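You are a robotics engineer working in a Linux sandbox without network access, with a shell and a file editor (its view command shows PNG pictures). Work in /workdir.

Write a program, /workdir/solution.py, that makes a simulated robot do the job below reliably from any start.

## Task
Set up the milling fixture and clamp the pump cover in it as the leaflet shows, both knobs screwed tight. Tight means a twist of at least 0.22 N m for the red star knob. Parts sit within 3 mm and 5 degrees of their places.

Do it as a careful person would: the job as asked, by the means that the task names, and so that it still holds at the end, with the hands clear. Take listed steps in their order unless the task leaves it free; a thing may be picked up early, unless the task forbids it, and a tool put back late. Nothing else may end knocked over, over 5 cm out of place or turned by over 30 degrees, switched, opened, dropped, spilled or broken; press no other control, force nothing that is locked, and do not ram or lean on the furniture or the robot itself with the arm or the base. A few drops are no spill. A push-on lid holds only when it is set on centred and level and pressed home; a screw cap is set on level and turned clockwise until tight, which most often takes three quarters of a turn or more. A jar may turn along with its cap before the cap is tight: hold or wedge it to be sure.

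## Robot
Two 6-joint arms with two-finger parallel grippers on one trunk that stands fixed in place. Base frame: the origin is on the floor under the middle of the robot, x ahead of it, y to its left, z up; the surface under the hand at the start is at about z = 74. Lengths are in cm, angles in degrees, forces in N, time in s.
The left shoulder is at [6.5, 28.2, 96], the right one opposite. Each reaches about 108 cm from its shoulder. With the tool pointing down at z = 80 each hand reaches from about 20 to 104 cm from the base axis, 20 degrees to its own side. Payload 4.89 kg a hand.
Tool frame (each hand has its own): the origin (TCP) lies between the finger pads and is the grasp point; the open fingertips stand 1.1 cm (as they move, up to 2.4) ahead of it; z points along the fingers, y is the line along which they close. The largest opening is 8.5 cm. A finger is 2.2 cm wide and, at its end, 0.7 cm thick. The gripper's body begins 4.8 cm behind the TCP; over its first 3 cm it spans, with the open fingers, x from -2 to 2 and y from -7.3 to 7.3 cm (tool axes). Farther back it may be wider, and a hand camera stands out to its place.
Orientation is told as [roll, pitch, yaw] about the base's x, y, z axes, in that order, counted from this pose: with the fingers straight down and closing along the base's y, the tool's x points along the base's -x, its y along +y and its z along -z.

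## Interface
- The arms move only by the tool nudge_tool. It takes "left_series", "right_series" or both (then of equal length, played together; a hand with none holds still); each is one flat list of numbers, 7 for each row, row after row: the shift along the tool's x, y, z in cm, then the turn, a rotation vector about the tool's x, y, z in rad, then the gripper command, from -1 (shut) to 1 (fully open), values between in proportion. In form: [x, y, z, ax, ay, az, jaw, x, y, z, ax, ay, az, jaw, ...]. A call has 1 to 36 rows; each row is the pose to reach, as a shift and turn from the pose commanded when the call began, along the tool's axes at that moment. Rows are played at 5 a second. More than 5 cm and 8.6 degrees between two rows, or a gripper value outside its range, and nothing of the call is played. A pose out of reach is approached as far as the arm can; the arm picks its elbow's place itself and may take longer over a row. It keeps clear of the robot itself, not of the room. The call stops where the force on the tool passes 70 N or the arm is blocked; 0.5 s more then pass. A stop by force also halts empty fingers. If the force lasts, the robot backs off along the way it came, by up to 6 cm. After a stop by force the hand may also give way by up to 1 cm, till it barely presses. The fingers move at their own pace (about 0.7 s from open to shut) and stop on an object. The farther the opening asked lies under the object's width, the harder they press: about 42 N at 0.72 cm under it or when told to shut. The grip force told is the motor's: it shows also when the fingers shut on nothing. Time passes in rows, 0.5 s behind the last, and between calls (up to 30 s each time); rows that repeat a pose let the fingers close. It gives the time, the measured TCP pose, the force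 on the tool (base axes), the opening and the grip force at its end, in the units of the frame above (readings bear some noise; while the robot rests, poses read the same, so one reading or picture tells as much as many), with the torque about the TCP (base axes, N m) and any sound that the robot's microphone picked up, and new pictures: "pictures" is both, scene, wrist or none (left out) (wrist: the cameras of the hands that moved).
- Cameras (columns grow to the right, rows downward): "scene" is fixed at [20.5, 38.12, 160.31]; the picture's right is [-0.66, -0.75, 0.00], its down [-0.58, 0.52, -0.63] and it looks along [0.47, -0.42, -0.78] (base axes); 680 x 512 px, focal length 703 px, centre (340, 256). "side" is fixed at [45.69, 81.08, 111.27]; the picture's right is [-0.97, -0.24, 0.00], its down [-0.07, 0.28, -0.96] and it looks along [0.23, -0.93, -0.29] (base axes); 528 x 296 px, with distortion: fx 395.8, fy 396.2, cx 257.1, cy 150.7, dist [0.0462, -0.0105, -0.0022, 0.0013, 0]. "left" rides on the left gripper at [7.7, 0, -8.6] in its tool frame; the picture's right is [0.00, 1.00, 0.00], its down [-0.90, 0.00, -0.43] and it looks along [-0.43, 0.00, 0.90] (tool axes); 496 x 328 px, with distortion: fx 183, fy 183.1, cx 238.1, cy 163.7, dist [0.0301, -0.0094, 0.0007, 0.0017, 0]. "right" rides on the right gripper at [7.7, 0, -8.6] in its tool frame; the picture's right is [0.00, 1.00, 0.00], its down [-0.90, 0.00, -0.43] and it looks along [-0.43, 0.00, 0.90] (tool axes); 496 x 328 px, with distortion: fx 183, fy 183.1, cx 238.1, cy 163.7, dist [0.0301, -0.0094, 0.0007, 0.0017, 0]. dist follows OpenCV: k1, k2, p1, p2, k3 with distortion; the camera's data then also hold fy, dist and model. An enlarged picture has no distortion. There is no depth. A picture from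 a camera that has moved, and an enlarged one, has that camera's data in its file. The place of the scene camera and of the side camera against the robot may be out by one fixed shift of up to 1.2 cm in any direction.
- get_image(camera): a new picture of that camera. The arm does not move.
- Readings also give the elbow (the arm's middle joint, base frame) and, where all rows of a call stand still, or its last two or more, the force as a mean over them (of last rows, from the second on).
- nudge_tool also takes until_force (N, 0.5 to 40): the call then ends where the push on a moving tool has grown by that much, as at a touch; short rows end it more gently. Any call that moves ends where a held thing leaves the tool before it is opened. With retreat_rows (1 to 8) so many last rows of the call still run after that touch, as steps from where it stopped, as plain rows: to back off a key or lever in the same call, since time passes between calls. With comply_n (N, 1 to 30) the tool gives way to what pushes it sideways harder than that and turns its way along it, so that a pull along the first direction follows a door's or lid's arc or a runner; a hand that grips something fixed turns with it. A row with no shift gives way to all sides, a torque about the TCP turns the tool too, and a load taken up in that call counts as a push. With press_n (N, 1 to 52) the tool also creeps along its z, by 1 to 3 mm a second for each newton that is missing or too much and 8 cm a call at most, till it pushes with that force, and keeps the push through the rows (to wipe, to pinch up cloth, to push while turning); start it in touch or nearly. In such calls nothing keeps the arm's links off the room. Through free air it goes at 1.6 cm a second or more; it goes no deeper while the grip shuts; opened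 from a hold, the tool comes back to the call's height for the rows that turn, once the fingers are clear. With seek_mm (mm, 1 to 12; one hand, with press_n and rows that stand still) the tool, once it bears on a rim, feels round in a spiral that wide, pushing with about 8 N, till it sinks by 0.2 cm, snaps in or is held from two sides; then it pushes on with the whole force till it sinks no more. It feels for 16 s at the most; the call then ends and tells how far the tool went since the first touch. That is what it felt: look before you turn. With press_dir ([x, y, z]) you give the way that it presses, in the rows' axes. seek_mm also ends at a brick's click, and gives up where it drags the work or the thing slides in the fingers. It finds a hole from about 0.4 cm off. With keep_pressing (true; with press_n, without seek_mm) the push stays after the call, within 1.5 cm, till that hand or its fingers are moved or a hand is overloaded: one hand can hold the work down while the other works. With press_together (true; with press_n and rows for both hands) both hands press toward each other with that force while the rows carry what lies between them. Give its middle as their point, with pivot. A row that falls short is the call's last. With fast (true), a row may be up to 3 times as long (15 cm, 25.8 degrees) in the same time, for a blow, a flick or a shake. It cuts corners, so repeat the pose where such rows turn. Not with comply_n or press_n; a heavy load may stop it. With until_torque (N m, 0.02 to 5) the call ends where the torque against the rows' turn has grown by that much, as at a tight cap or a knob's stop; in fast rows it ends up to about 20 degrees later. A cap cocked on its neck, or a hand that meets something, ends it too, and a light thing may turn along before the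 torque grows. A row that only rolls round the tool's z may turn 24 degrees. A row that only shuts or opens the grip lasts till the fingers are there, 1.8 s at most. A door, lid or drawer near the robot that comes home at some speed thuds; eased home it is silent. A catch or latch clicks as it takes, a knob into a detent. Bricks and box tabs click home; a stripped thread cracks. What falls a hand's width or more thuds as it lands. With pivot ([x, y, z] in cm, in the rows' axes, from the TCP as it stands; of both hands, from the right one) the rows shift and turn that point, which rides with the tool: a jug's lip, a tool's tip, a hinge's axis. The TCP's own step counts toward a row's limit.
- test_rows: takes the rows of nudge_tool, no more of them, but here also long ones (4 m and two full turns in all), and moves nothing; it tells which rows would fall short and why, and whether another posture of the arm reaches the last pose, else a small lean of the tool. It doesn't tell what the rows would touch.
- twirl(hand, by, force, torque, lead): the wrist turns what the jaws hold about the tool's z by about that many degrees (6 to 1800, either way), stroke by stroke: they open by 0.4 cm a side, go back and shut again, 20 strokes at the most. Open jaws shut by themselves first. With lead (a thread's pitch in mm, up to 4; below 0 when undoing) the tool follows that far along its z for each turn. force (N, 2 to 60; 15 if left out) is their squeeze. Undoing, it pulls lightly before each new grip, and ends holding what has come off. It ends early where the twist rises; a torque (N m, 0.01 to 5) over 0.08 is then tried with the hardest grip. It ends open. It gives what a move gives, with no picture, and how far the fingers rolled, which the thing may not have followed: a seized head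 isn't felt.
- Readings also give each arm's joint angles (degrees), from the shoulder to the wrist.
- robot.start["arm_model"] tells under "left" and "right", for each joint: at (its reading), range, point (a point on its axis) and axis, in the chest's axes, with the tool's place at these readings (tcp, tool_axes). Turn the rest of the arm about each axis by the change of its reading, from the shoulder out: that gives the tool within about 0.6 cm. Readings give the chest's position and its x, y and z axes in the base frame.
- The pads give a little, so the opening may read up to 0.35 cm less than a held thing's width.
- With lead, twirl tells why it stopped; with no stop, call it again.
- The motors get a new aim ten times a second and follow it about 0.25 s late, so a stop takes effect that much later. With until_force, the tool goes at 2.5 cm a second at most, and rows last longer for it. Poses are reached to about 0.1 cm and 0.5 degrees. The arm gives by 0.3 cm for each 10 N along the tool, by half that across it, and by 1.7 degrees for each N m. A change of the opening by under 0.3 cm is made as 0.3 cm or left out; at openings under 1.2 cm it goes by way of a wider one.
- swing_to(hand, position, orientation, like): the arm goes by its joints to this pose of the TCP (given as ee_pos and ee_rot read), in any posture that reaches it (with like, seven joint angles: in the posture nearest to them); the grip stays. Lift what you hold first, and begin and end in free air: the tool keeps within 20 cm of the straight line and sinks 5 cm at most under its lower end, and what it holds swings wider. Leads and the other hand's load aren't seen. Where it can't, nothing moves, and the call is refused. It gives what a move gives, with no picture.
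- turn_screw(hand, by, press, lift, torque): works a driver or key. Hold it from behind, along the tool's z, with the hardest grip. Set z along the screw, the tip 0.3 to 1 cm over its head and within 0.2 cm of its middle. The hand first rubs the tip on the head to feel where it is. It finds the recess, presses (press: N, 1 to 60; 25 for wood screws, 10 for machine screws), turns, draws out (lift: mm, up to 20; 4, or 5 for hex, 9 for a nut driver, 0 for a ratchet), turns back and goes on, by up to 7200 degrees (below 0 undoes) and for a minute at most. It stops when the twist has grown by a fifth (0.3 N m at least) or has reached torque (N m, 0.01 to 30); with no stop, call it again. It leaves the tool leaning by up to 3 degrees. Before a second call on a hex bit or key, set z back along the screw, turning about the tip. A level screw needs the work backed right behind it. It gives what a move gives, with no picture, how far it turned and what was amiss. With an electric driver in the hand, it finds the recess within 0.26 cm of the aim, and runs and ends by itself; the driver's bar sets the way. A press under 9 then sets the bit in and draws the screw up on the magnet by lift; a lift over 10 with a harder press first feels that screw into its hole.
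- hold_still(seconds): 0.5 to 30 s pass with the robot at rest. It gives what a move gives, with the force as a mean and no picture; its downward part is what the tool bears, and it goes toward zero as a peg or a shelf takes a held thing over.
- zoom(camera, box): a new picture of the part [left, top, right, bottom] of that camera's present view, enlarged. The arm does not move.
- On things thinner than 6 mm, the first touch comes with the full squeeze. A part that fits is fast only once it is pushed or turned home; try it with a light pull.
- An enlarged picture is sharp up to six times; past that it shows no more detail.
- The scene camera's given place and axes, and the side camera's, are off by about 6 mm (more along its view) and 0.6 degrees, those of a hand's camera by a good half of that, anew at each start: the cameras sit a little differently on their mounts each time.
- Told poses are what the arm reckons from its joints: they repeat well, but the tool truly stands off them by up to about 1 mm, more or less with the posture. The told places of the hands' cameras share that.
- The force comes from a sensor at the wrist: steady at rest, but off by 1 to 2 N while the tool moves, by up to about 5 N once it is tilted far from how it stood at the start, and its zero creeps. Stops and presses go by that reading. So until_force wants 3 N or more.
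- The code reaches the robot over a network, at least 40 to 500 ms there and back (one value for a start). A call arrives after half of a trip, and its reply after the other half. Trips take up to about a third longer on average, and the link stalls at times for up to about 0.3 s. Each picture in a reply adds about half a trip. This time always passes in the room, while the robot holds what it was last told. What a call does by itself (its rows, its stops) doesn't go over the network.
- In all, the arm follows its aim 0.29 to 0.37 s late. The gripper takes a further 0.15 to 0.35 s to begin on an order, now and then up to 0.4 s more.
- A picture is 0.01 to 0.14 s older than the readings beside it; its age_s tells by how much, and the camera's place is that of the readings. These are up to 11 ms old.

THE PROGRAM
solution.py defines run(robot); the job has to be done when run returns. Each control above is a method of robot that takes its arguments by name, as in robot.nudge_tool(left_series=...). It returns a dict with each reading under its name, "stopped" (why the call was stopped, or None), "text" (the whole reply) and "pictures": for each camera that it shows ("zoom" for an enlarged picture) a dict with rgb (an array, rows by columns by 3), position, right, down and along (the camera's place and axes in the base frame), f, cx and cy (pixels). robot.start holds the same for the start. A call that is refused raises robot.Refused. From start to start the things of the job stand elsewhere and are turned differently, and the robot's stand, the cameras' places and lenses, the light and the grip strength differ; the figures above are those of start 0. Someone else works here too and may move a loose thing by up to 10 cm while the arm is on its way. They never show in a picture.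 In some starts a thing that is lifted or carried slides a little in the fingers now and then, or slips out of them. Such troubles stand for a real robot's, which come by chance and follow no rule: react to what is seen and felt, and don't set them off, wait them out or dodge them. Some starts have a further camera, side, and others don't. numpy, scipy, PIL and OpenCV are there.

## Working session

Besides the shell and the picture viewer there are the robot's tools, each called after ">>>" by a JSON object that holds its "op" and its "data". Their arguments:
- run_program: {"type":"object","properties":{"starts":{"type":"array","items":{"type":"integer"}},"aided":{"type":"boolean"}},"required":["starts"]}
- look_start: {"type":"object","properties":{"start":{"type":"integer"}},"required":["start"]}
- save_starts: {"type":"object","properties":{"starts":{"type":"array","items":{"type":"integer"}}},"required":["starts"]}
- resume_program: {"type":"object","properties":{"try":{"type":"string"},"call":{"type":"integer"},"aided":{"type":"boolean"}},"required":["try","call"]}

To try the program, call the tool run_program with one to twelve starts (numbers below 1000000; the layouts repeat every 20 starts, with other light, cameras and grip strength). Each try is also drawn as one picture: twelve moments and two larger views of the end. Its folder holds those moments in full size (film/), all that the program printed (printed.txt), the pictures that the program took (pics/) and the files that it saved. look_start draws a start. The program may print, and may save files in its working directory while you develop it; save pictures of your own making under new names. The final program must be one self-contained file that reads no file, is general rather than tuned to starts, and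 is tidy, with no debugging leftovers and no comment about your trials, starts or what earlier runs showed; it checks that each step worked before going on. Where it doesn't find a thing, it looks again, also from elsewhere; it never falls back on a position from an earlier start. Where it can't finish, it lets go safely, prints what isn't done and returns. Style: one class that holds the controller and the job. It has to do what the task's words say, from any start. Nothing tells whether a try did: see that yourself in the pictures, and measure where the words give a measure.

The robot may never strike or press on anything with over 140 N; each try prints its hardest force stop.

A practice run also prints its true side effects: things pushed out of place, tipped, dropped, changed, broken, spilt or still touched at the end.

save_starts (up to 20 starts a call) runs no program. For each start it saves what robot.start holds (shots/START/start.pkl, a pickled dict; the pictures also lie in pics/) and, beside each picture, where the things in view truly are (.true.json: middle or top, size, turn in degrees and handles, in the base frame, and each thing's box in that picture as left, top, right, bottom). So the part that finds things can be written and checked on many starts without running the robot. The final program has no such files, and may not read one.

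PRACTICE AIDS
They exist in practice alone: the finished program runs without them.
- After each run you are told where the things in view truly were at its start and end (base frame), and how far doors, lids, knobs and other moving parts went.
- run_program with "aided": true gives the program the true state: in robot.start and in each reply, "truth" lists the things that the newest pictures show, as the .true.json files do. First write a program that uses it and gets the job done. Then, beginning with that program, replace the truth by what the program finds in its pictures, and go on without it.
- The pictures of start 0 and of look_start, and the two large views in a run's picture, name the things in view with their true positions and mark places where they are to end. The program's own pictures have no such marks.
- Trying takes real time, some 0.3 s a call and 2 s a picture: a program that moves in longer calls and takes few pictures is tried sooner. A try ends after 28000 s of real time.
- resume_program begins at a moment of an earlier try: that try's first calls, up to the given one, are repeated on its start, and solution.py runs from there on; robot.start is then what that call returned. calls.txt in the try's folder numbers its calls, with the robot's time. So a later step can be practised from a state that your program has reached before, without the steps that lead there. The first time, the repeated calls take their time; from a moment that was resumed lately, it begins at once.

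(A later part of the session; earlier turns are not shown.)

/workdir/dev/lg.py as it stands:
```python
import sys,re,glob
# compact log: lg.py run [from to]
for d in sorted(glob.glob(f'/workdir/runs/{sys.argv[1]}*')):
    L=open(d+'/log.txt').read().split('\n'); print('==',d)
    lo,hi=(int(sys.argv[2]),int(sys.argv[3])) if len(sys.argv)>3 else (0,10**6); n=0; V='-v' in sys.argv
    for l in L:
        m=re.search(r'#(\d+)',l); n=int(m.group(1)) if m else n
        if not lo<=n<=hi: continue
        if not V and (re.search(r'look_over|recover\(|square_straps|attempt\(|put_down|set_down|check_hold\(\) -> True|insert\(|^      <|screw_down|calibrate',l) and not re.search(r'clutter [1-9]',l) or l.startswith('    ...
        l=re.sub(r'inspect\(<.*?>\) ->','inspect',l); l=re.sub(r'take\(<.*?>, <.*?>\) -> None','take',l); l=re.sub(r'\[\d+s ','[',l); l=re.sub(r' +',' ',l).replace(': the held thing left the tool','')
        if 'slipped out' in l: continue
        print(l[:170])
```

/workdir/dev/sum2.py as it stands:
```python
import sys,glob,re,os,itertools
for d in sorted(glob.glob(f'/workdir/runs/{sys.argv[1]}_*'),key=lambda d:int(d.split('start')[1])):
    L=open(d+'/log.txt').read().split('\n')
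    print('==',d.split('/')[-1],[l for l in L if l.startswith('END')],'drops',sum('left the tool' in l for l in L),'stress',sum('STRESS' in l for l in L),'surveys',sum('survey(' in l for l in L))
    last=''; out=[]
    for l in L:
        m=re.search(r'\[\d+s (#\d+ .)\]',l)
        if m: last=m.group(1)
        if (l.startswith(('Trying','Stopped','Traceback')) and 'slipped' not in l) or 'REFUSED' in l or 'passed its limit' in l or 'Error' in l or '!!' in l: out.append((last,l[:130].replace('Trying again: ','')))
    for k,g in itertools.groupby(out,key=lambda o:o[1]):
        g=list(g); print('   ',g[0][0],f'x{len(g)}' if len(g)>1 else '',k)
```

```bash
cd /workdir; sed -n 420,830p src/f_job.py
```

```text
                if self.inspect(seen):
                    return

    def searches(self, kind):
        """Ways to look for a part, from where it was last seen on, ever wider and more thorough."""
        def lumps():
            for lump in sorted(self.sightings(LUMP), key=lambda lump: np.linalg.norm(lump.middle - near))[:4]:
                if np.linalg.norm(lump.middle - near) < 25:
                    yield functools.partial(self.look_over, lump.middle)

        near = self.last_seen
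        yield functools.partial(self.look_over, near)
        yield from lumps()
        yield self.survey
        for station in ((0, -3, 0), (-9, 3, 0), (9, 3, 0)):
            yield functools.partial(self.comb, kind, FIXTURE, self.plate, station)
        for platform, pose in self.platforms():
            yield functools.partial(self.comb, kind, platform, pose, (0, 0, 0))
        yield from lumps()
        for yaw in (70, -70):
            yield functools.partial(self.survey, yaw, 24)

    def locate(self, todo):
        """Find the part to take next for this step, and all others of its kind, and leave the hand over it."""
        kind, seat = todo.kind, self.seat(todo)[:3, 3]
        wanted, searches = sum(later.kind is kind for later in self.pending()), self.searches(kind)

        def order(seen):
            on_fixture = (np.abs(apply(inverse(self.plate), seen.middle)[:2]) < (17, 9)).all()
            return np.linalg.norm(seen.middle - seat) - 100 * on_fixture - 60 * min(seen.quality, 0.7)

        for _ in range(8):
            while len(self.sightings(kind)) < wanted and (search := next(searches, None)):
                search()
            if not self.sightings(kind):
                raise LookupError(f"no {kind.name} is in sight")
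            self.last_seen = min(self.sightings(kind), key=order).middle
            self.look_over(self.last_seen)
            near = [seen for seen in self.sightings(kind) if np.linalg.norm(seen.middle - self.last_seen) < 6]
            if near and (seen := self.inspect(min(near, key=order))):
                return seen
        raise RuntimeError(f"the {kind.name} is not where it seemed to be")

    # ------------------------------------------------------------ taking a part

    def is_overhung(self, seen):
        """Whether the part reaches under the fitted cover or a fitted strap, which it would lift along."""
        points = apply(shift(0, 0, 0.3) @ seen.pose, seen.kind.points)
        return any(behind(kind.planes[0], apply(inverse(pose), points), np.array([0, 0, 1000])).any()
                   for kind, pose in self.fixed_things()[1:] if kind.period == 360)

    def has_missed(self, tool):
        """Whether a grip much like this one has already gone wrong."""
        return any(np.linalg.norm(tool[:3, 3] - miss[:3, 3]) < 1 and abs(tool[:3, 1] @ miss[:3, 1]) > 0.9
                   for miss in self.misses)

    def is_clear(self, room, tool, opening):
        """The room that the hand has in this pose; 0 where it has none, or where the arm cannot take it."""
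        if lean_of(tool) > STEEPEST + 1 or wrist_turn(self.hand, tool) > 155 or overreach(self.hand, tool) > -1:
            return 0
        return 0 if self.has_missed(tool) else clearance(room, arm_points(self.hand, tool, opening))

    def choose_grip(self, seen, to_move=True):
        """The best grip that is clear of the room and within the arm's reach, or None."""
        room = self.room(without=seen)
        choices = [(fitting_grips, 1.0), (turning_grips, 1.0), *[(moving_grips, 1.0), (moving_grips, 0.5)] * to_move]
        for maker, spare in [] if self.is_overhung(seen) else choices:
            found, tried = [], []
            for grip in maker(seen.kind, seen.pose):
                grip.tool, grip.opening = seen.pose @ inverse(grip.hold), grip.width + spare
                gap, lean = self.is_clear(room, grip.tool, grip.opening), lean_of(grip.tool)
                if gap:
                    grip.cost += 0.3 / gap * (1 + lean / 30) + wrist_turn(self.hand, grip.tool) / 300 + lean / 100
                    found.append(grip)
            for grip in sorted(found, key=lambda grip: grip.cost):
                if len(tried) < 8 and all(np.abs(grip.tool - tool)[:3, :3].max() > 0.2 for tool in tried):
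                    tried.append(grip.tool)
                    if self.reaches(grip.tool):
                        return grip
        return None

    def take(self, seen, grip):
        """Come down over a loose part, make sure that it is still there, and grip it."""
        kind = seen.kind
        self.misses.append(grip.tool)
        self.opening[self.hand] = grip.opening
        lowest = apply(grip.tool, gripper_points(round(grip.width, 1)))[:, 2].min()
        self.travel(shift(0, 0, apply(seen.pose, kind.corners)[:, 2].max() + 1.5 - lowest) @ grip.tool)
        view = self.look(seen.middle, 2 * kind.radius + 2)
        now = sighting([view], kind, refine([view], kind, seen.pose, FLAT, 0.5))
        tool = now.pose @ inverse(grip.hold)
        self.loose = [other for other in self.loose if other is not seen] + [now]
        if quality(view, kind, now.pose) < 0.5 or (np.abs(tool - grip.tool) > (0.3, 0.3, 0.3, 0.9)).any():
            raise RuntimeError(f"the {kind.name} is not as it was seen before")
        tool[2, 3] = max(tool[2, 3], grip.tool[2, 3])
        over = shift(0, 0, self.aim[self.hand][2, 3] - 0.5 - tool[2, 3]) @ tool
        way = line_of(self.hand, self.aim[self.hand], over, 0.4) + line_of(self.hand, over, tool, 0.45)
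        if self.play(way, settle=1, until_force=7) and self.tool()[2, 3] > tool[2, 3] + 0.25:
            raise RuntimeError(f"the fingers met something on their way to the {kind.name}")
        self.fingers(0)
        if abs(self.width() - grip.width + 0.05) > 0.4:
            raise RuntimeError(f"the fingers did not get hold of the {kind.name}")
        grip.hold, self.held, self.misses = inverse(self.tool()) @ now.pose, grip, []
        self.loose.pop()

    def drag(self, seen):
        """Press the shut fingertips on a part that cannot be gripped, and draw it into the open."""
        room, points = self.room(without=seen), apply(seen.pose, seen.kind.points)
        level, inland = points[:, 2].min() + 0.5, unit(self.work_spot() - seen.middle)
        crowded = widened(room[GAPS[-1]], 1)

        def hindrance(way):
            inside = [room[GAPS[0]][cells(points + way * share)] > np.maximum(points[:, 2], level)
                      for share in (0.25, 0.5, 0.75, 1)]
            beside = crowded[cells(points + way)] > level
            return 4 * np.mean(inside) + np.mean(beside) - 0.02 * way @ inland

        tools = pressing_poses(seen.kind, seen.pose)
        for way, tool in itertools.product(sorted(circle(2.5, 0, count=16), key=hindrance)[:5], tools):
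            if all(self.is_clear(room, shift(*way * share) @ tool, 0) for share in (0, 0.5, 1)) and self.reaches(tool):
                break
        else:
            raise RuntimeError(f"the hands cannot get at the {seen.kind.name}")
        self.opening[self.hand] = 0
        self.travel(shift(0, 0, 1.5) @ tool)
        self.move(shift(0, 0, -0.5) @ tool, 0.15, settle=0, until_force=3.5)
        self.move(shift(*way) @ self.aim[self.hand], 0.2, settle=0, press_n=5, until_force=18)
        self.rise(4)
        self.misses.append(tool)
        self.last_seen = seen.middle + way

    def held_pose(self):
        return self.tool() @ self.held.hold

    def check_hold(self):
        """See where the part sits in the fingers now, as it may have slid; tells whether it is plain to see."""
        kind, hold = self.held.kind, self.held.hold
        view = self.look(apply(self.held_pose(), kind.centre), 2 * kind.radius + 2.2)
        found = []
        for sunk in (0, 0.3, 0.6, 0.9, 1.2, 1.5):
            pose = refine([view], kind, shift(0, 0, -sunk) @ view.tool @ hold, (0.15, 0.06, 0.3, 0.3, 2, 1), 0.25,
                          view.tool[:3, :3])
            found.append((support(view, kind, pose) - 0.02 * sunk, pose))
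        fit, pose = max(found, key=lambda pair: pair[0])
        if fit > 0.5:
            self.held.hold = inverse(view.tool) @ pose
        return fit > 0.5

    # ------------------------------------------------------------ setting a part down on the table

    def work_spot(self):
        """A place on the table beside the fixture, easy to reach and far from the table's edge."""
        return np.array([min(self.plate[0, 3] - 3, 64), 28 * HANDS[self.hand], self.table])

    def free_spots(self):
        """Places on bare table with room to spare: near ones, and those near the work spot, first."""
        inland = grown(grown(self.green[::5, ::5], 4), -12)
        crowded = widened(self.room()[GAPS[-1]], self.held.kind.radius + 1.5)
        spots = [np.array([x, y * HANDS[self.hand], self.table]) for x in range(30, 96, 3) for y in range(-9, 49, 3)]
        spots = [spot for spot in spots
                 if inland[tuple(np.array(cells(spot)) // 5)] and crowded[cells(spot)] < self.table + 0.1]
        here, best = self.tool()[:3, 3], self.work_spot()
        return sorted(spots, key=lambda spot: np.linalg.norm(spot - here) + np.sum(((spot - best) / (3, 6, 1)) ** 2))

    def put_down_pose(self):
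        """A pose for setting the held part down where it can be taken anew; failing that, where it was taken."""
        room, laid, kind = self.room(), laid_down(self.held), self.held.kind
        tools = (shift(*spot) @ turn("z", bearing(self.hand, spot) + yaw) @ laid
                 for spot in self.free_spots() for yaw in (0, 60, -60, 120, -120, 150, -150))
        clear = (tool for tool in tools
                 if clearance(room, arm_points(self.hand, tool, self.held.width + 1)) == GAPS[-1])
        second_best = None
        for tool in itertools.islice(clear, 40):
            if self.reaches(tool, spare=4):
                second_best = tool if second_best is None else second_best
                if self.choose_grip(SimpleNamespace(kind=kind, pose=tool @ self.held.hold), to_move=False):
                    return tool
        if second_best is None:
            self.misses.append(self.held.tool)
        return self.held.tool if second_best is None else second_best

    def set_down(self):
        kind, laid, tool = self.held.kind, laid_down(self.held), self.put_down_pose()
        self.travel(shift(0, 0, 2.5) @ tool)
        if self.check_hold():
            tool = tool @ inverse(laid) @ laid_down(self.held)
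            self.move(shift(0, 0, 0.8) @ tool, 0.5, settle=1)
        self.move(shift(0, 0, -0.1) @ tool, 0.1, settle=0, until_force=3.5)
        self.last_seen = apply(self.held_pose(), kind.centre)
        self.loose.append(SimpleNamespace(kind=kind, pose=self.held_pose(), quality=0.7, middle=self.last_seen))
        self.let_go(kind)

    def let_go(self, kind):
        self.held = None
        self.fingers(min(self.width() + 1, 8.5))
        self.rise(2 * kind.radius if kind.period < 360 else 4)

    # ------------------------------------------------------------ fitting a part

    def seat(self, todo):
        return self.plate @ todo.seat

    def tool_at(self, todo, yaw):
        """The tool's pose that has the held part on its seat; a round part is turned to suit the tool's yaw."""
        tool = self.seat(todo) @ inverse(self.held.hold)
        if todo.kind.period < 360:
            tool = self.seat(todo) @ turn("z", yaw - yaw_of(tool @ DOWN)) @ inverse(self.held.hold)
        return tool

    def height_over_seat(self, todo):
        return self.held_pose()[2, 3] - self.seat(todo)[2, 3]

    def working_yaw(self, todo):
        """A yaw that has the fingers close across the row of holes; for a knob, with room to turn it."""
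        middle, now = bearing(self.hand, self.seat(todo)[:3, 3]), tool_angles(self.hand, self.tool())[2]
        yaws = [middle + wrap(yaw_of(self.plate) + flip - middle) for flip in (0, 180)]
        return max(yaws) if todo.kind is KNOB else min(yaws, key=lambda yaw: abs(yaw - now))

    def bring(self, todo):
        """Carry the part to just over its place and line it up; returns the tool's pose that would seat it."""
        yaw, above = self.working_yaw(todo), shift(0, 0, todo.lead_in + 0.8)
        self.travel(shift(0, 0, 1.4) @ above @ self.tool_at(todo, yaw))
        if not self.check_hold():
            raise RuntimeError(f"the {todo.kind.name} sits badly in the fingers")
        tool = self.tool_at(todo, yaw)
        self.move(above @ tool, 0.6)
        return tool

    def insert(self, todo):
        """Lower the part onto its seat, feeling for the way in if it catches."""
        for _ in range(3):
            self.move(shift(0, 0, -0.12) @ self.bring(todo), 0.2, settle=0, until_force=6)
            for help_in in ({}, {"press_n": 13}, {"press_n": 13, "seek_mm": 3}):
                if help_in:
                    self.play([self.aim[self.hand]], settle=11, **help_in)
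                if self.height_over_seat(todo) > 0.25:
                    self.check_hold()
                if self.height_over_seat(todo) <= 0.25:
                    return
            self.rise(2)
        raise RuntimeError(f"the {todo.name} does not go in")

    def on_seat(self, todo, risen=0.0):
        """A sighting of the part on its seat, or at most so far above it, from where the hand is; else None."""
        kind, seat = todo.kind, self.seat(todo)
        view = self.look(apply(seat, kind.centre), 2 * kind.radius + 3)
        guesses = [shift(0, 0, z) @ seat @ turn("z", spin) for z in np.arange(0, risen + 0.1, 0.4)
                   for spin in (range(0, 72, 12) if kind is KNOB else (0,))]
        pose = max((refine([view], kind, guess, (0.15, 0.15, 0.15, 1, 1, 5), 0.25) for guess in guesses),
                   key=lambda pose: support(view, kind, pose))
        off = inverse(seat) @ pose
        good = (support(view, kind, pose) > 0.5 and math.hypot(*off[:2, 3]) < 0.3 and -0.3 < off[2, 3] < risen + 0.3
                and tilt_of(off) < 4 and (kind.period < 360 or abs(yaw_of(off)) < 4))
        return sighting([view], kind, pose) if good else None

    def revisit(self, todo):
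        """Go back over the seat, to see whether the part has ended up on it."""
        self.opening[self.hand] = 8.5
        self.travel(tool_pose(self.seat(todo)[:3, 3] + (0, 0, todo.kind.height + 5), (0, 0, self.working_yaw(todo))))
        return self.on_seat(todo, todo.lead_in if todo.kind is KNOB else 0)

    def roll(self, by, lead=0.0, **stops):
        """Turn the tool about its z, clockwise from above, sinking by the lead with each full turn."""
        angles = np.linspace(0, by, max(math.ceil(abs(by) / 23.5), 1) + 1)[1:]
        return self.play([self.aim[self.hand] @ turn("z", angle) @ shift(0, 0, lead * angle / 360) for angle in angles],
                         settle=0, **stops)

    def thread_takes(self):
        """Turn the held knob on its stud under a light push; a light pull then tells whether the thread took."""
        start, axis = self.aim[self.hand], (self.aim[self.hand] @ self.held.hold)[:3, 3]
        room = tool_angles(self.hand, start)[2] - bearing(self.hand, axis) + 160
        self.play([twisted(start, np.radians([0, 0, 0, 0, 0, -angle]), axis)
                   for angle in np.linspace(0, min(room, 216), 28)[1:]], settle=0, press_n=6)
        return self.rise(1.8, 0.1, settle=0, until_force=12)

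    def start_thread(self, todo):
        """Set the knob on its stud, unless it is there already, and get its thread to take."""
        if np.linalg.norm((self.held_pose() - self.seat(todo))[:2, 3]) < 0.5 and self.thread_takes():
            return
        for _ in range(3):
            self.move(shift(0, 0, 0.4) @ self.bring(todo), 0.15, settle=0, until_force=4)
            if self.thread_takes():
                return
        raise RuntimeError(f"the thread of the {todo.name} does not take")

    def regrip(self, todo, ahead):
        """Open the fingers round the knob and roll back by half lobes, till the wrist can turn so far ahead."""
        self.fingers(KNOB.width + 1.2)
        place, yaw = self.seat(todo)[:3, 3], tool_angles(self.hand, self.aim[self.hand])[2]
        back = 36 * max(math.ceil((bearing(self.hand, place) + ahead - 160 - yaw) / 36), 0)
        self.roll(-back)
        height = KNOB.grip[1] - KNOB.inset + fingertip(KNOB.width) + 0.3
        self.move(tool_pose(place + (0, 0, height), (0, 0, yaw + back)), settle=0)

    def screw_down(self, todo):
        """Spin the knob down with a light grip, stroke by stroke, then tighten it with a hard one."""
        self.held = None
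        for _ in range(14):
            self.regrip(todo, 288)
            self.fingers(KNOB.width - 0.35)
            if self.roll(288, self.PITCH, until_torque=0.12):
                break
        else:
            raise RuntimeError(f"the {todo.name} does not come down")
        for _ in range(4):
            self.regrip(todo, 125)
            idle = self.reading("ft_torque")[2]
            self.fingers(0)
            for _ in range(25):
                self.roll(5)
                if self.reading("ft_torque")[2] - idle > self.TIGHT:
                    return
        raise RuntimeError(f"the {todo.name} does not get tight")

    # ------------------------------------------------------------ the job

    def pending(self):
        return [todo for todo in LEAFLET if todo.name not in self.fitted]

    def square_straps(self):
        """A falling part may swing a strap that is not clamped yet; the fingers set it straight by its heel."""
        for strap, washer, knob in (LEAFLET[-6::2], LEAFLET[-5::2]):
            if strap.name not in self.fitted or knob.name in self.fitted or self.revisit(strap):
                continue
            heel = tool_pose(apply(self.seat(strap), (2.5, 0, 0.5 + fingertip(STRAP.width))),
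                             (0, 0, self.working_yaw(strap)))
            self.opening[self.hand] = 7
            self.travel(shift(0, 0, 3) @ heel)
            if not self.move(heel, 0.3, until_force=5):
                self.fingers(STRAP.width - 0.3)
            self.let_go(STRAP)
            if not self.revisit(strap):
                del self.fitted[strap.name]
                self.fitted.pop(washer.name, None)

    def recover(self, todo):
        """After a try that did not fit its part: empty the hand, and see whether the part is on its seat anyway."""
        if self.held:
            self.set_down()
        self.fingers(min(self.width() + 1.2, 8.5))
        self.rise(max(self.table + 16 - self.tool()[2, 3], 0))
        if np.linalg.norm((self.last_seen - self.plate[:3, 3])[:2]) < 24:
            self.square_straps()
        return self.revisit(todo) if np.linalg.norm((self.last_seen - self.seat(todo)[:3, 3])[:2]) < 3 else None

    def attempt(self, todo, seen):
        """One try at a step; tells whether the part is fitted, or has only been stood up or moved."""
        grip = self.choose_grip(seen)
        if grip is None and abs(seen.middle[1]) < 25:
            self.use(next(hand for hand in HANDS if hand != self.hand))
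            grip = self.choose_grip(seen)
        if grip is None:
            self.drag(self.locate(todo))
            return False
        self.take(seen, grip)
        if grip.purpose != "fit":
            self.set_down()
            return False
        self.last_seen = self.seat(todo)[:3, 3]
        if todo.kind is KNOB:
            self.start_thread(todo)
            self.screw_down(todo)
        else:
            self.insert(todo)
        self.let_go(todo.kind)
        if not self.on_seat(todo):
            raise RuntimeError(f"the {todo.name} is not on its seat")
        return True

    def work(self):
        """Do the steps in their order, each till its part is seen on its seat."""
        tries, done = collections.Counter(), True
        while self.pending():
            todo = self.pending()[0]
            tries[todo.name] += 1
            if tries[todo.name] > self.TRIES:
                raise RuntimeError(f"the {todo.name} could not be fitted")
            try:
                seen = None if done else self.recover(todo)
                if todo is self.pending()[0]:
                    done = bool(seen and todo.kind is not KNOB) or self.attempt(todo, seen or self.locate(todo))
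            except (RuntimeError, ValueError, self.robot.Refused) as trouble:
                print(f"Trying again: {trouble}.")
                done = False
            if done:
                self.fitted[todo.name] = todo

    def stand_clear(self):
        """Let go of whatever is held, once it rests on something, and take both hands away."""
        if self.held:
            self.rise(self.table - self.tool()[2, 3], 0.4, until_force=5)
            self.let_go(self.held.kind)
        for self.hand in sorted(HANDS, key=lambda hand: hand != self.hand):
            self.rise(max(self.table + 20 - self.tool()[2, 3], 0), settle=0)
            self.move(tool_pose((62, 30 * HANDS[self.hand], self.table + 34), (0, 0, 0)))

    def run(self):
        try:
            self.find_fixture()
            self.survey()
            self.work()
        except (RuntimeError, ValueError, LookupError, self.robot.Refused) as trouble:
            print(f"Stopped: {trouble}.")
            print("Not done:", ", ".join(todo.name for todo in self.pending()))
        with contextlib.suppress(RuntimeError, self.robot.Refused):
            self.stand_clear()


def run(robot):
    FixtureJob(robot).run()
```

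```bash
cd /workdir; python3 dev/sum2.py 026 | cut -c1-260 | head -80; cat dev/tail.py
```

```text
== 026_start120 ['END t 767.0 calls 325 cpu 141'] drops 6 stress 3 surveys 1
    #325 r  Stopped: steps done
== 026_start124 ['END t 498.2 calls 209 cpu 61'] drops 0 stress 0 surveys 1
    #209 r  Stopped: steps done
== 026_start125 ['END t 724.1 calls 271 cpu 112'] drops 4 stress 4 surveys 1
    #124 l  the pump cover is not as it was seen before.
    #271 r  Stopped: steps done
== 026_start126 ['END t 1603.3 calls 1234 cpu 313'] drops 3 stress 3 surveys 1
    #175 r  the strap is not as it was seen before.
    #1226 r  Stopped: the strap (right) could not be fitted.
== 026_start127 ['END t 1409.3 calls 860 cpu 298'] drops 7 stress 4 surveys 2
    #860 r  Stopped: steps done
== 026_start128 ['END t 534.7 calls 223 cpu 82'] drops 2 stress 2 surveys 1
    #223 r  Stopped: steps done
== 026_start129 ['END t 1005.5 calls 334 cpu 229'] drops 3 stress 3 surveys 1
    #334 r  Stopped: steps done
== 026_start130 ['END t 1732.3 calls 1237 cpu 423'] drops 3 stress 3 surveys 1
    #1237 r  Stopped: time up
== 026_start131 ['END t 1723.1 calls 563 cpu 453'] drops 6 stress 5 surveys 2
    #517 l  the strap is not as it was seen before.
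    #563 l  Stopped: time up
== 026_start132 ['END t 722.8 calls 305 cpu 145'] drops 2 stress 2 surveys 1
    #79 l  the rest pad is not as it was seen before.
    #305 r  Stopped: steps done
== 026_start133 ['END t 1377.4 calls 857 cpu 415'] drops 7 stress 6 surveys 2
    #174 r  the strap is not as it was seen before.
    #195 r  the fingers did not get hold of the strap.
    #857 r  Stopped: steps done
== 026_start134 ['END t 494.9 calls 223 cpu 79'] drops 2 stress 2 surveys 1
    #223 r  Stopped: steps done


# ================= DEV TAIL =================
import pickle as _pk, time as _time, traceback as _tb, os as _os
np.set_printoptions(precision=2, suppress=True, linewidth=200)
REPLAY = None  # (folder, calls)
STRESS = 0.0
SNAP = None
OVER = 0.3
STEPS = 99
DROPS = 99
SEED = 0
ONLY = ''
TMAX = 1e9
RECHECK = 0


def _strip(r):
    r = dict(r)
    r['pictures'] = {k: {a: (cv2.imencode('.png', b)[1] if a == 'rgb' else b) for a, b in v.items()} for k, v in (r.get('pictures') or {}).items()}
    return r


def _unstrip(r):
    r = dict(r)
    r['pictures'] = {k: {a: (cv2.imdecode(b, -1) if a == 'rgb' else b) for a, b in v.items()} for k, v in r['pictures'].items()}
    return r


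class _Proxy:
    def __init__(self, robot, tape=None, upto=0):
        self.r, self.tape, self.upto = robot, tape, upto
        self.Refused = robot.Refused if robot else type('Refused', (Exception,), {})
        self.start = _unstrip(tape[0][2]) if tape else robot.start
        self.log = [('start', {}, _strip(self.start))]
        self.t = 0
        self.n = 0
        self.armed = False
        self.rng = np.random.default_rng(SEED + int(self.start['pictures']['left']['rgb'].sum()))
        self.extra = 0

    def drop(self, kw):
        self.armed = False
        key = next(k for k in kw if k.endswith('series'))
        rows = np.array(kw[key]).reshape(-1, 7)
        if len(kw) > 1 or len(rows) < 8:
            return self.r.nudge_tool(**kw)
        k = int(self.rng.integers(2, min(len(rows) - 3, 11)))
        at = apply(inverse(self.job.plate), apply(self.job.aim[self.job.hand], rows[:-3, :3]))
        over = np.flatnonzero((np.abs(at[:, 0]) < 17) & (np.abs(at[:, 1]) < 9))
        if self.rng.random() < OVER and len(over) and over.max() > 3:
            k = int(self.rng.choice(over[over > 2]))
        self.extra += 1
        rows = rows[:k + 4].copy()
        rows[k:, 6] = min((self.w + 1.5) / 4.25 - 1, 1)
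        self.r.nudge_tool(**{key: rows.ravel().tolist()})
        r = self.r.nudge_tool(**{key: [0, 0, 0, 0, 0, 0, -1] * 2})
        r['stopped'] = f'STRESS row {k}: the held thing left the tool'
        return r

    def __getattr__(self, name):
        def call(**kw):
            self.n += 1
            if self.tape and self.n <= self.upto:
                nm, k0, r = self.tape[self.n]
                assert nm == name, (self.n, nm, name)
                for k in kw:
                    if k.endswith('series') or k == 'box':
                        if k not in k0 or len(k0[k]) != len(kw[k]) or np.abs(np.array(k0[k]) - kw[k]).max() > (2 if k == 'box' else .05):
                            print('   !! replay differs at', self.n, name)
                if isinstance(r, str):
                    self.log.append((name, kw, r))
                    raise self.Refused(r)
                r = _unstrip(r)
            else:
                if self.r is None:
                    raise SystemExit(f'end of tape at {self.n} {name}')
                try:
                    r = self.drop(kw) if name == 'nudge_tool' and self.armed else getattr(self.r, name)(**kw)
                except self.Refused as e:
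                    print('   REFUSED', name, e)
                    self.log.append((name, kw, str(e)))
                    raise
            self.log.append((name, kw, _strip(r)))
            self.t = r.get('t', self.t)
            if name == 'nudge_tool':
                h = 'left' if 'left_series' in kw else 'right'
                extra = {k: v for k, v in kw.items() if not k.endswith('series')}
                heard = [x for x in r['text'].split('\n') if x.startswith('heard')]
                if extra or r['stopped'] or heard:
                    print(f"      #{self.n} {extra} rows {len(kw[h + '_series']) // 7} pos {r[h + '_ee_pos']} F {r[h + '_wrist_force']} Tz {r[h + '_ft_torque'][2]} w {r[h + '_gripper_width']} {(r['stopped'] or '')[:90]} {heard or ''}")
            return r
        return call


def _d(x):
    if isinstance(x, SimpleNamespace):
        if hasattr(x, 'quality'):
            return f"<{x.kind.name} {x.middle} tilt {tilt_of(x.pose):.0f} yaw {yaw_of(x.pose):.0f} q {x.quality:.2f}>"
        if hasattr(x, 'purpose'):
            return f"<grip {x.purpose} at {x.tool[:3, 3]} lean {lean_of(x.tool):.0f} yaw {yaw_of(x.tool @ DOWN):.0f} pitch {x.pitch:.0f} w {x.width:.1f} cost {x.cost:.1f}>"
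        return getattr(x, 'name', 'ns')
    if isinstance(x, np.ndarray) and x.shape == (4, 4):
        return f"<{x[:3, 3]} tilt {tilt_of(x):.1f} yaw {yaw_of(x):.1f}>"
    return str(x)


def _trace(name, after=None, before=False):
    f = getattr(FixtureJob, name)

    def g(self, *a, **k):
        head = f"{name}({', '.join(_d(x) for x in a)})"
        if before:
            print(f"[{self.robot.t:.0f}s #{self.robot.n} {self.hand[0]}] {head} ...")
        r = f(self, *a, **k)
        if not before or after:
            print(f"  [{self.robot.t:.0f}s #{self.robot.n} {self.hand[0]}] {head} -> {_d(r)}", after(self, a, r) if after else '')
        return r
    setattr(FixtureJob, name, g)


for _n in ('attempt', 'recover', 'set_down', 'screw_down', 'drag', 'comb', 'square_straps'):
    _trace(_n, before=True)
for _n in ('calibrate', 'inspect', 'put_down_pose', 'on_seat', 'thread_takes'):
    _trace(_n)
_trace('look_over', lambda s, a, r: f'clutter {s.clutter.sum() * .04:.0f}')
_trace('survey', lambda s, a, r: '\n      ' + '\n      '.join(_d(x) for x in s.loose))
_trace('check_hold', lambda s, a, r: _d(s.held.hold))
def _took(s, a, r):
    s.robot.armed, s.robot.w = s.robot.rng.random() < STRESS and s.robot.extra < DROPS and (not ONLY or s.held.purpose == 'fit' and s.held.kind.name.split()[-1] in ONLY), s.width()
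    return _d(s.held)


_trace('take', _took)
_trace('insert', lambda s, a, r: f'height {s.height_over_seat(a[0]):.2f}')
_trace('screw_down', lambda s, a, r: f'Tz {s.reading("ft_torque")}')


import zlib as _z
_KEYS = 'hue mounts mount_error aim readings opening hand last_seen table plates green ground'.split()
_snaps = {}
_locate = FixtureJob.locate


def _snap(self, todo):
    d = {k: getattr(self, k) for k in _KEYS}
    d['loose'] = [(s.kind.name, s.pose, s.quality) for s in self.loose]
    d['t'] = self.robot.t
    d['fitted'] = [i for i, s in enumerate(LEAFLET) if s.name in self.fitted]
    real = self.robot.n + self.robot.extra + self.robot.base
    _snaps[real] = _z.compress(_pk.dumps(d), 1)
    print(f'[{self.robot.t:.0f}s #{self.robot.n} {self.hand[0]}] SNAP {real} {todo.name}')
    if len(self.fitted) >= self.robot.until or self.robot.t > TMAX:
        raise SystemExit('steps done' if self.robot.t < TMAX else 'time up')
    return _locate(self, todo)


FixtureJob.locate = _snap


_work = FixtureJob.work


def _recheck(self):
    _work(self)
    for todo in LEAFLET[-2:] * RECHECK:
        a = self.revisit(todo)
        a.pose = self.seat(todo) @ turn('z', yaw_of(inverse(self.seat(todo)) @ a.pose))
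        grip = next(g for g in sorted(fitting_grips(KNOB, a.pose), key=lambda g: g.cost + abs(wrap(yaw_of(a.pose @ inverse(g.hold) @ DOWN) - yaw_of(self.tool() @ DOWN))) / 300))
        tool = shift(0, 0, 0.3) @ a.pose @ inverse(grip.hold)
        self.opening[self.hand] = 5
        self.move(shift(0, 0, 4) @ tool)
        a = self.on_seat(todo)
        above = self.aim[self.hand]
        self.move(tool, 0.5)
        idle = self.reading('ft_torque')[2]
        self.fingers(0)
        T = [round(self.reading('ft_torque')[2] - idle, 2)]
        for _ in range(20):
            self.roll(1)
            T.append(round(self.reading('ft_torque')[2] - idle, 2))
            if T[-1] > 0.27:
                break
        self.fingers(5)
        self.move(above)
        b = self.on_seat(todo)
        print('RECHECK', todo.name, [float(x) for x in T], 'turned', round(wrap(yaw_of(b.pose) - yaw_of(a.pose), 72), 1))


FixtureJob.work = _recheck


def _restore(job, blob):
    d = _pk.loads(_z.decompress(blob))
    kinds = {k.name: k for k in (*KINDS, LUMP)}
    job.loose = [SimpleNamespace(kind=kinds[n], pose=p, quality=q, middle=apply(p, kinds[n].centre)) for n, p, q in d.pop('loose')]
    job.fitted = {LEAFLET[i].name: LEAFLET[i] for i in d.pop('fitted')}
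    vars(job).update(d)
    job.find_fixture = lambda: None
    job.survey = lambda: vars(job).pop('survey')


def _auto(robot):
    import glob
    best = []
    for f in glob.glob('/workdir/snaps/*.pkl'):
        (n, blob), = _pk.load(open(f, 'rb')).items()
        d = _pk.loads(_z.decompress(blob))
        best.append((sum(np.linalg.norm(d['aim'][h][:3, 3] - robot.start[h + '_ee_pos']) for h in HANDS) + abs(d.get('t', robot.start['t'] + 0.3) - robot.start['t']), f, n))
    _, f, n = min(best)
    return f, n, f.split('/')[-1].rsplit('_', 1)[0]


def run(robot):
    global SNAP
    SNAP = _auto(robot) if robot.start['t'] > 1 else None
    snap = SNAP and _pk.load(open(SNAP[0], 'rb'))
    p = _Proxy(robot, _pk.load(open(f'/workdir/runs/{SNAP[2]}/tape.pkl', 'rb'))[:1] if SNAP else None)
    p.base = SNAP[1] if SNAP else 0
    with open('log.txt', 'w') as f, contextlib.redirect_stdout(f):
        try:
            p.job = job = FixtureJob(p)
            if SNAP:
                _restore(job, snap[SNAP[1]])
                job.state = robot.start
                p.log.append(('resume', SNAP, _strip(robot.start)))
                p.log[0], p.log[1:] = (*p.log[0], p.log[1]), []
            print(SNAP)
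            p.until = len(job.fitted) + STEPS
            job.run()
        except SystemExit as e:
            print('Stopped:', e)
        except Exception:
            print(_tb.format_exc())
        finally:
            print('END t', p.t, 'calls', p.n, 'cpu', round(_time.process_time()))
            _pk.dump(p.log, open('tape.pkl', 'wb'))
            _pk.dump(_snaps, open('snaps.pkl', 'wb'))
```

```bash
cd /workdir; python3 dev/lg.py 026_start126 200 420 | cut -c1-220 | head -90; ls runs/026_start126 | head -30; ls runs/026_start126/film
```

```text
== /workdir/runs/026_start126
 [#200 r] inspect <strap [50.62 -0.92 74.73] tilt 0 yaw -77 q 0.90> 
 [#205 r] take <grip fit at [50.8 -1.7 76.69] lean 0 yaw 103 pitch 0 w 2.4 cost 0.9>
 #206 {} rows 21 pos [72.55, -9.88, 88.27] F [-0.5, 0.4, 0.2] Tz 0.02 w 0.0 STRESS row 13 
 [#210 r] on_seat(strap (left), 0) -> <strap [72.62 8.94 81.31] tilt 0 yaw 90 q 0.81> 
 [#212 r] on_seat(strap (right), 0) -> None 
[#212 r] SNAP 213 strap (right)
 [#221 r] inspect <strap [68.57 -7.92 78.07] tilt 1 yaw -84 q 0.84> 
 [#226 r] take <grip move at [68.09 -7.97 78.97] lean 20 yaw 6 pitch -20 w 7.5 cost 6.0>
[#236 r] SNAP 237 strap (right)
 [#239 r] inspect <strap [ 62.87 -24.03 74.67] tilt 0 yaw -85 q 0.90> 
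 [#244 r] take <grip fit at [ 62.84 -23.63 76.63] lean 0 yaw 95 pitch 0 w 2.4 cost 0.5>
 #245 {} rows 18 pos [72.47, -8.66, 88.24] F [-0.5, -0.2, 0.3] Tz 0.01 w 0.0 STRESS row 10 
 [#249 r] on_seat(strap (left), 0) -> <strap [72.62 8.94 81.32] tilt 0 yaw 90 q 0.81> 
 [#251 r] on_seat(strap (right), 0) -> None 
[#251 r] SNAP 253 strap (right)
 [#260 r] inspect <strap [ 70.15 -12.55 78.11] tilt 0 yaw -88 q 0.79> 
 [#265 r] take <grip fit at [ 70.22 -14.35 80.07] lean 0 yaw 92 pitch 0 w 2.4 cost 2.7>
 #266 {} rows 13 pos [71.6, -12.22, 88.22] F [-0.6, 0.2, -0.1] Tz 0.01 w 0.0 STRESS row 3 
 [#270 r] on_seat(strap (left), 0) -> <strap [72.63 8.94 81.33] tilt 0 yaw 90 q 0.81> 
[#270 r] SNAP 273 strap (right)
 [#279 r] inspect <strap [ 66.71 -24.49 75.34] tilt 90 yaw 115 q 0.88> 
 [#284 r] take <grip move at [ 66.71 -24.49 77.25] lean 0 yaw -65 pitch 0 w 1.2 cost 3.9>
[#332 r] SNAP 335 strap (right)
 [#339 r] inspect <strap [ 66.01 -26.28 75.33] tilt 90 yaw -179 q 0.86> 
 [#344 r] take <grip move at [ 66.01 -26.28 77.24] lean 0 yaw 1 pitch 0 w 1.2 cost 3.7>
[#392 r] SNAP 395 strap (right)
 [#399 r] inspect <strap [ 65.97 -26.34 75.35] tilt 90 yaw -179 q 0.85> 
 [#404 r] take <grip move at [ 65.97 -26.35 77.26] lean 0 yaw 1 pitch 0 w 1.2 cost 3.7>
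calls.txt
film
film.png
log.txt
pics
printed.txt
snaps.pkl
solution.py
tape.pkl
00_0s.png
01_43s.png
02_99s.png
03_185s.png
04_263s.png
05_373s.png
06_522s.png
07_732s.png
08_956s.png
09_1183s.png
10_1388s.png
11_1603s.png
```

```bash
cd /workdir; python3 dev/lg.py 026_start126 339 400 -v | cut -c1-220 | head -60; cat /tmp/p.py; python3 /tmp/p.py 026 126:399:6
```

```text
== /workdir/runs/026_start126
 [#339 r] inspect <strap [ 66.01 -26.28 75.33] tilt 90 yaw -179 q 0.86> 
[#339 r] attempt(strap (right), <strap [ 66.01 -26.28 75.33] tilt 90 yaw -179 q 0.86>) ...
 #343 {'until_force': 7} rows 9 pos [66.02, -26.27, 77.21] F [-0.3, 0.4, 0.3] Tz 0.02 w 2.25 
 [#344 r] take <grip move at [ 66.01 -26.28 77.24] lean 0 yaw 1 pitch 0 w 1.2 cost 3.7>
[#344 r] set_down() ...
 [#384 r] put_down_pose() -> <[ 66.04 -28.22 77.2 ] tilt 140.0 yaw -178.4> 
 [#386 r] check_hold() -> True <[ 0. -0.64 2.02] tilt 89.8 yaw 0.1>
 #388 {'until_force': 3.5} rows 9 pos [66.01, -28.33, 77.12] F [1.3, 2.2, -1.2] Tz 0.17 w 1.2 
[#390 r] recover(strap (right)) ...
[#392 r] SNAP 395 strap (right)
 [#394 r] look_over([ 65.97 -27.06 75.55]) -> ns clutter 0
 [#399 r] inspect <strap [ 65.97 -26.34 75.35] tilt 90 yaw -179 q 0.85> 
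[#399 r] attempt(strap (right), <strap [ 65.97 -26.34 75.35] tilt 90 yaw -179 q 0.85>) ...
exec(open('/workdir/dev/replay.py').read())
import cv2,numpy as np
def grab(run,n,k=2):
    tape=pickle.load(open(f'/workdir/runs/{run}/tape.pkl','rb'))
    z=[(i,t) for i,t in enumerate(tape) if t[0]=='zoom' and i<=n][-k:]
    return [(f'{run[4:]} #{i}',cv2.imdecode(t[2]['pictures']['zoom']['rgb'],-1)) for i,t in z]
if __name__=='__main__':
    a=[]
    for s in sys.argv[2:]:
        r,n,*k=s.split(':'); a+=grab(f'{sys.argv[1]}_start{r}',int(n),*map(int,k))
    sheet([i for _,i in a],'/tmp/s.png',3,[n for n,_ in a],0.75)
```

View /tmp/s.png

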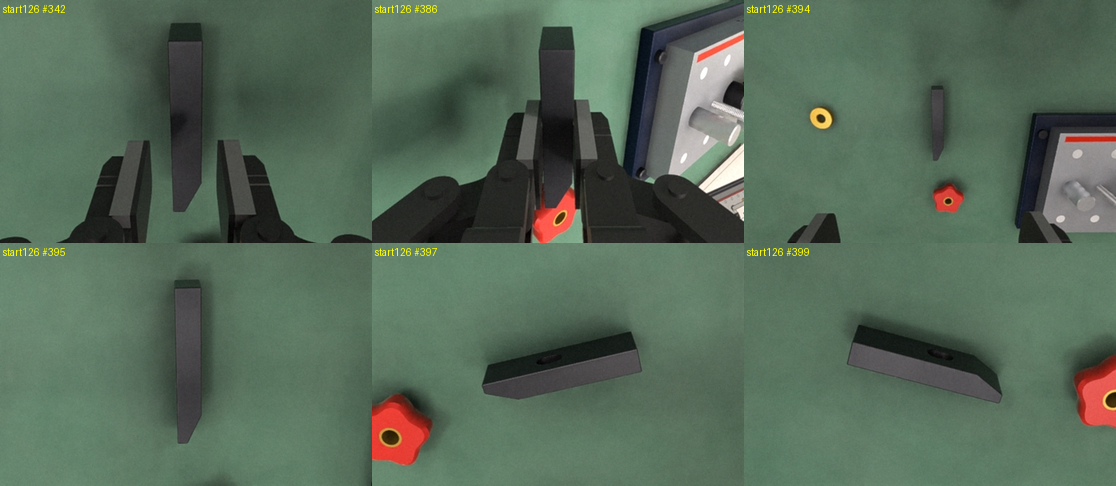

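```bash
cd /workdir; for s in 127 133; do python3 dev/lg.py 026_start$s 150 900 | grep -v -e on_seat -e SNAP | cut -c1-150 | head -70; done
```

```text
== /workdir/runs/026_start127
 [#150 r] take <grip fit at [45.83 -3.81 76.3 ] lean 0 yaw -46 pitch 0 w 5.0 cost 0.5>
 [#161 l] inspect <heel post [55.6 11.29 76.36] tilt 0 yaw 1 q 0.78> 
 [#166 l] take <grip fit at [55.6 11.29 78.29] lean 0 yaw 21 pitch 0 w 1.8 cost 0.9>
 [#175 l] look_over([44.75 8.28 76.34]) -> ns clutter 20
 [#176 l] inspect <heel post [44.82 8.42 76.35] tilt 0 yaw 1 q 0.81> 
 [#181 l] take <grip fit at [44.82 8.42 78.28] lean 0 yaw -23 pitch 0 w 1.8 cost 0.2>
 [#186 l] look_over([45.58 7.12 83.5 ]) -> ns clutter 11
 [#188 l] look_over([44.82 8.44 76.34]) -> ns clutter 20
 [#189 l] inspect <heel post [44.84 8.5 76.35] tilt 0 yaw 1 q 0.82> 
 [#194 l] take <grip fit at [44.84 8.5 78.28] lean 0 yaw -23 pitch 0 w 1.8 cost 0.2>
 [#199 l] look_over([46.6 5.52 83.58]) -> ns clutter 2
 [#201 l] look_over([43.47 10.46 74.95]) -> ns clutter 28
 [#206 l] inspect <heel post [43.46 10.45 74.96] tilt 90 yaw 11 q 0.85> 
 [#211 l] take <grip turn at [42.71 11.5 76.84] lean 35 yaw -55 pitch 55 w 1.8 cost 3.2>
 [#224 l] inspect <heel post [48. 17.98 76.35] tilt 0 yaw 0 q 0.83> 
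 [#229 l] take <grip fit at [48. 17.98 78.28] lean 0 yaw -20 pitch 0 w 1.8 cost 0.2>
 [#238 l] look_over([36.47 5.73 75.23]) -> ns clutter 147
 [#242 r] inspect <strap [ 74.08 -31.07 74.65] tilt 0 yaw 164 q 0.85> 
 [#247 r] take <grip fit at [ 74.46 -31.18 76.61] lean 0 yaw -16 pitch 0 w 2.4 cost 0.2>
 [#257 r] inspect <strap [ 72.58 -40.31 74.65] tilt 0 yaw -22 q 0.85> 
 [#262 r] take <grip fit at [ 72.21 -40.16 76.61] lean 0 yaw -22 pitch 0 w 2.4 cost 0.2>
 #263 {} rows 21 pos [71.42, -38.52, 81.99] F [0.9, -0.5, 1.4] Tz 0.01 w 0.0 STRESS row 15 
 [#270 r] inspect <strap [ 72.33 -40.82 74.71] tilt 0 yaw -36 q 0.86> 
 [#275 r] take <grip fit at [ 72.01 -40.58 76.67] lean 0 yaw -36 pitch 0 w 2.4 cost 0.3>
 #276 {} rows 21 pos [65.86, -26.51, 87.46] F [0.1, -0.7, 1.2] Tz 0.0 w 0.0 STRESS row 8 
 [#285 r] inspect <strap [ 67.95 -31.79 74.7 ] tilt 0 yaw -59 q 0.90> 
 [#290 r] take <grip fit at [ 67.74 -31.44 76.66] lean 0 yaw -59 pitch 0 w 2.4 cost 0.4>
 #291 {} rows 17 pos [63.09, -19.95, 88.29] F [0.6, -1.0, 1.4] Tz 0.0 w 0.0 STRESS row 8 
 [#306 r] inspect <strap [ 70.36 -37.43 74.7 ] tilt 180 yaw 31 q 0.87> 
 [#311 r] take <grip turn at [ 69.42 -37.99 76.75] lean 35 yaw 31 pitch 55 w 2.4 cost 5.3>
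 [#328 r] inspect <strap [ 57. -48.05 77.84] tilt 90 yaw 32 q 0.82> 
 [#333 r] take <grip turn at [ 56.15 -47.72 79.54] lean 35 yaw -22 pitch 55 w 2.4 cost 2.8>
 [#346 r] inspect <strap [ 57.04 -47.92 74.65] tilt 0 yaw 158 q 0.86> 
 [#351 r] take <grip fit at [ 57.41 -48.06 76.61] lean 0 yaw -22 pitch 0 w 2.4 cost 0.2>
 #352 {} rows 24 pos [62.49, -18.64, 88.28] F [0.1, -0.9, 1.0] Tz 0.02 w 0.0 STRESS row 16 
 [#381 l] survey() -> None 
 [#389 r] inspect <strap [ 53.27 -33.11 75.37] tilt 90 yaw 36 q 0.84> 
 [#394 r] take <grip move at [ 53.27 -33.11 77.28] lean 0 yaw 36 pitch 0 w 1.2 cost 4.0>
 [#447 r] inspect <strap [ 54.54 -45.69 75.37] tilt 90 yaw 41 q 0.82> 
 [#452 r] take <grip move at [ 54.54 -45.69 77.28] lean 0 yaw 41 pitch 0 w 1.2 cost 3.8>
 [#505 r] inspect <strap [ 54.54 -45.67 75.34] tilt 90 yaw 40 q 0.81> 
 [#510 r] take <grip move at [ 54.54 -45.67 77.25] lean 0 yaw 40 pitch 0 w 1.2 cost 3.8>
 [#563 r] inspect <strap [ 54.53 -45.75 75.37] tilt 90 yaw 41 q 0.84> 
 [#568 r] take <grip move at [ 54.53 -45.75 77.28] lean 0 yaw 41 pitch 0 w 1.2 cost 3.8>
 [#621 r] inspect <strap [ 54.54 -45.74 75.33] tilt 90 yaw 41 q 0.86> 
 [#626 r] take <grip move at [ 54.54 -45.74 77.24] lean 0 yaw 41 pitch 0 w 1.2 cost 3.8>
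 [#679 r] inspect <strap [ 54.47 -45.66 75.33] tilt 90 yaw 40 q 0.86> 
 [#684 r] take <grip move at [ 54.47 -45.66 77.24] lean 0 yaw 40 pitch 0 w 1.2 cost 3.8>
 [#737 r] inspect <strap [ 54.39 -45.59 75.39] tilt 90 yaw 39 q 0.83> 
 [#742 r] take <grip move at [ 54.39 -45.59 77.3 ] lean 0 yaw 39 pitch 0 w 1.2 cost 3.8>
 [#795 r] inspect <strap [ 54.54 -45.68 75.32] tilt 90 yaw 41 q 0.85> 
 [#800 r] take <grip move at [ 54.54 -45.69 77.23] lean 0 yaw 41 pitch 0 w 1.2 cost 3.8>
 [#846 r] inspect <strap [ 53.53 -45.03 74.67] tilt 0 yaw 27 q 0.81> 
 [#851 r] take <grip fit at [ 53.18 -45.21 76.63] lean 0 yaw 27 pitch 0 w 2.4 cost 0.4>
 #857 {'press_n': 13} rows 12 pos [62.57, -18.7, 83.17] F [-2.0, -1.2, 11.1] Tz 0.03 w 2.4 
Stopped: steps done
END t 1409.3 calls 860 cpu 298

== /workdir/runs/026_start133
 [#158 l] inspect <heel post [66.05 45.39 76.37] tilt 0 yaw -0 q 0.80> 
 [#163 l] take <grip fit at [66.05 45.39 78.3 ] lean 0 yaw 23 pitch 0 w 1.8 cost 0.2>
 [#173 r] look_over([ 44.6 -19.28 74.67]) -> ns clutter 22
 [#174 r] inspect <strap [ 44.67 -19.24 74.66] tilt 0 yaw -15 q 0.84> 
Trying again: the strap is not as it was seen before.
 [#182 r] inspect <strap [ 52.24 -25.22 74.66] tilt 0 yaw 12 q 0.84> 
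 [#187 r] take <grip fit at [ 51.85 -25.3 76.62] lean 0 yaw 12 pitch 0 w 2.4 cost 0.4>
 #188 {} rows 28 pos [54.44, -15.99, 82.02] F [-1.0, -1.4, -0.4] Tz -0.01 w 0.0 STRESS row 4 
 [#195 r] inspect <strap [ 54.91 -18.99 74.68] tilt 0 yaw -18 q 0.82> 
Trying again: the fingers did not get hold of the strap.
 [#205 r] inspect <strap [ 53.38 -18.47 74.72] tilt 0 yaw -18 q 0.83> 
 [#210 r] take <grip move at [ 53.53 -18.01 75.64] lean 20 yaw 72 pitch 20 w 7.5 cost 5.9>
 [#223 r] inspect <strap [ 53.59 -22.71 74.68] tilt 0 yaw -34 q 0.87> 
 [#228 r] take <grip fit at [ 53.26 -22.48 76.64] lean 0 yaw -34 pitch 0 w 2.4 cost 0.3>
 #229 {} rows 27 pos [54.65, -17.05, 81.96] F [-1.7, -0.9, -0.5] Tz -0.01 w 0.0 STRESS row 2 
 [#236 r] inspect <strap [ 53.71 -22.56 74.69] tilt 0 yaw -36 q 0.87> 
 [#241 r] take <grip fit at [ 53.38 -22.32 76.65] lean 0 yaw -36 pitch 0 w 2.4 cost 0.3>
 #242 {} rows 27 pos [62.06, 11.7, 88.4] F [-1.5, -0.1, -0.3] Tz -0.02 w 0.0 STRESS row 18 
 [#270 r] survey() -> None 
[#270 r] comb(strap, fixture, <[62.58 4.97 77.48] tilt 0.0 yaw -90.0>, (0, -3, 0)) ...
 [#280 l] inspect None 
 [#287 l] inspect None 
[#287 l] comb(strap, fixture, <[62.53 5.04 77.43] tilt 0.0 yaw -90.0>, (-9, 3, 0)) ...
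 [#296 l] inspect <strap [60.66 6.84 81.21] tilt 0 yaw 67 q 0.68> 
 [#303 l] inspect <strap [60.66 6.84 81.21] tilt 0 yaw 67 q 0.65> 
 [#308 l] take <grip fit at [60.5 6.47 83.17] lean 0 yaw 67 pitch 0 w 2.4 cost 0.5>
 [#319 r] inspect <strap [ 63.05 -30.02 74.67] tilt 0 yaw -91 q 0.90> 
 [#324 r] take <grip fit at [ 63.06 -29.62 76.63] lean 0 yaw 89 pitch 0 w 2.4 cost 0.5>
 #325 {} rows 22 pos [62.5, -3.63, 88.3] F [-1.3, -1.2, 0.5] Tz -0.01 w 0.0 STRESS row 17 
 [#340 r] inspect <strap [ 62.46 -17.35 75.28] tilt 90 yaw 96 q 0.85> 
 [#345 r] take <grip move at [ 62.46 -17.35 77.18] lean 0 yaw 96 pitch 0 w 1.2 cost 3.9>
 [#400 r] inspect <strap [ 60.85 -21.41 75.32] tilt 90 yaw 68 q 0.83> 
 [#405 r] take <grip move at [ 60.85 -21.41 77.22] lean 0 yaw 68 pitch 0 w 1.2 cost 3.8>
 [#460 r] inspect <strap [ 60.13 -24.8 75.3 ] tilt 90 yaw 5 q 0.84> 
 [#465 r] take <grip move at [ 60.13 -24.8 77.2 ] lean 0 yaw 5 pitch 0 w 1.2 cost 3.7>
 [#520 r] inspect <strap [ 60.12 -24.85 75.3 ] tilt 90 yaw 6 q 0.83> 
 [#525 r] take <grip move at [ 60.12 -24.85 77.21] lean 0 yaw 6 pitch 0 w 1.2 cost 3.7>
 [#580 r] inspect <strap [ 60.06 -24.82 75.27] tilt 90 yaw 4 q 0.83> 
 [#585 r] take <grip move at [ 60.06 -24.82 77.18] lean 0 yaw 4 pitch 0 w 1.2 cost 3.6>
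 [#640 r] inspect <strap [ 60.16 -24.85 75.3 ] tilt 90 yaw 5 q 0.84> 
 [#645 r] take <grip move at [ 60.16 -24.86 77.2 ] lean 0 yaw 5 pitch 0 w 1.2 cost 3.6>
 [#700 r] inspect <strap [ 60.08 -24.79 75.28] tilt 90 yaw 5 q 0.84> 
 [#705 r] take <grip move at [ 60.08 -24.79 77.18] lean 0 yaw 5 pitch 0 w 1.2 cost 3.7>
 [#760 r] inspect <strap [ 60.11 -24.83 75.33] tilt 90 yaw 6 q 0.83> 
 [#765 r] take <grip move at [ 60.11 -24.83 77.24] lean 0 yaw 6 pitch 0 w 1.2 cost 3.7>
 [#813 r] inspect <strap [ 59.93 -22.75 74.67] tilt 0 yaw 4 q 0.84> 
 [#818 r] take <grip fit at [ 59.54 -22.78 76.63] lean 0 yaw 4 pitch 0 w 2.4 cost 0.2>
 #819 {} rows 19 pos [61.27, -11.57, 87.48] F [-0.8, -1.4, -0.6] Tz -0.05 w 0.0 STRESS row 6 
 [#828 r] inspect <strap [ 60.74 -17.1 74.7 ] tilt 0 yaw -25 q 0.86> 
 [#833 r] take <grip fit at [ 60.38 -16.93 76.66] lean 0 yaw -25 pitch 0 w 2.4 cost 0.3>
 #834 {} rows 16 pos [62.07, -6.63, 88.34] F [-1.0, -1.5, -0.5] Tz -0.03 w 0.0 STRESS row 6 
 [#845 r] inspect <strap [ 58.55 -16.64 74.69] tilt 0 yaw -27 q 0.86> 
 [#850 r] take <grip fit at [ 58.19 -16.46 76.65] lean 0 yaw -27 pitch 0 w 2.4 cost 0.3>
Stopped: steps done
END t 1377.4 calls 857 cpu 415
```

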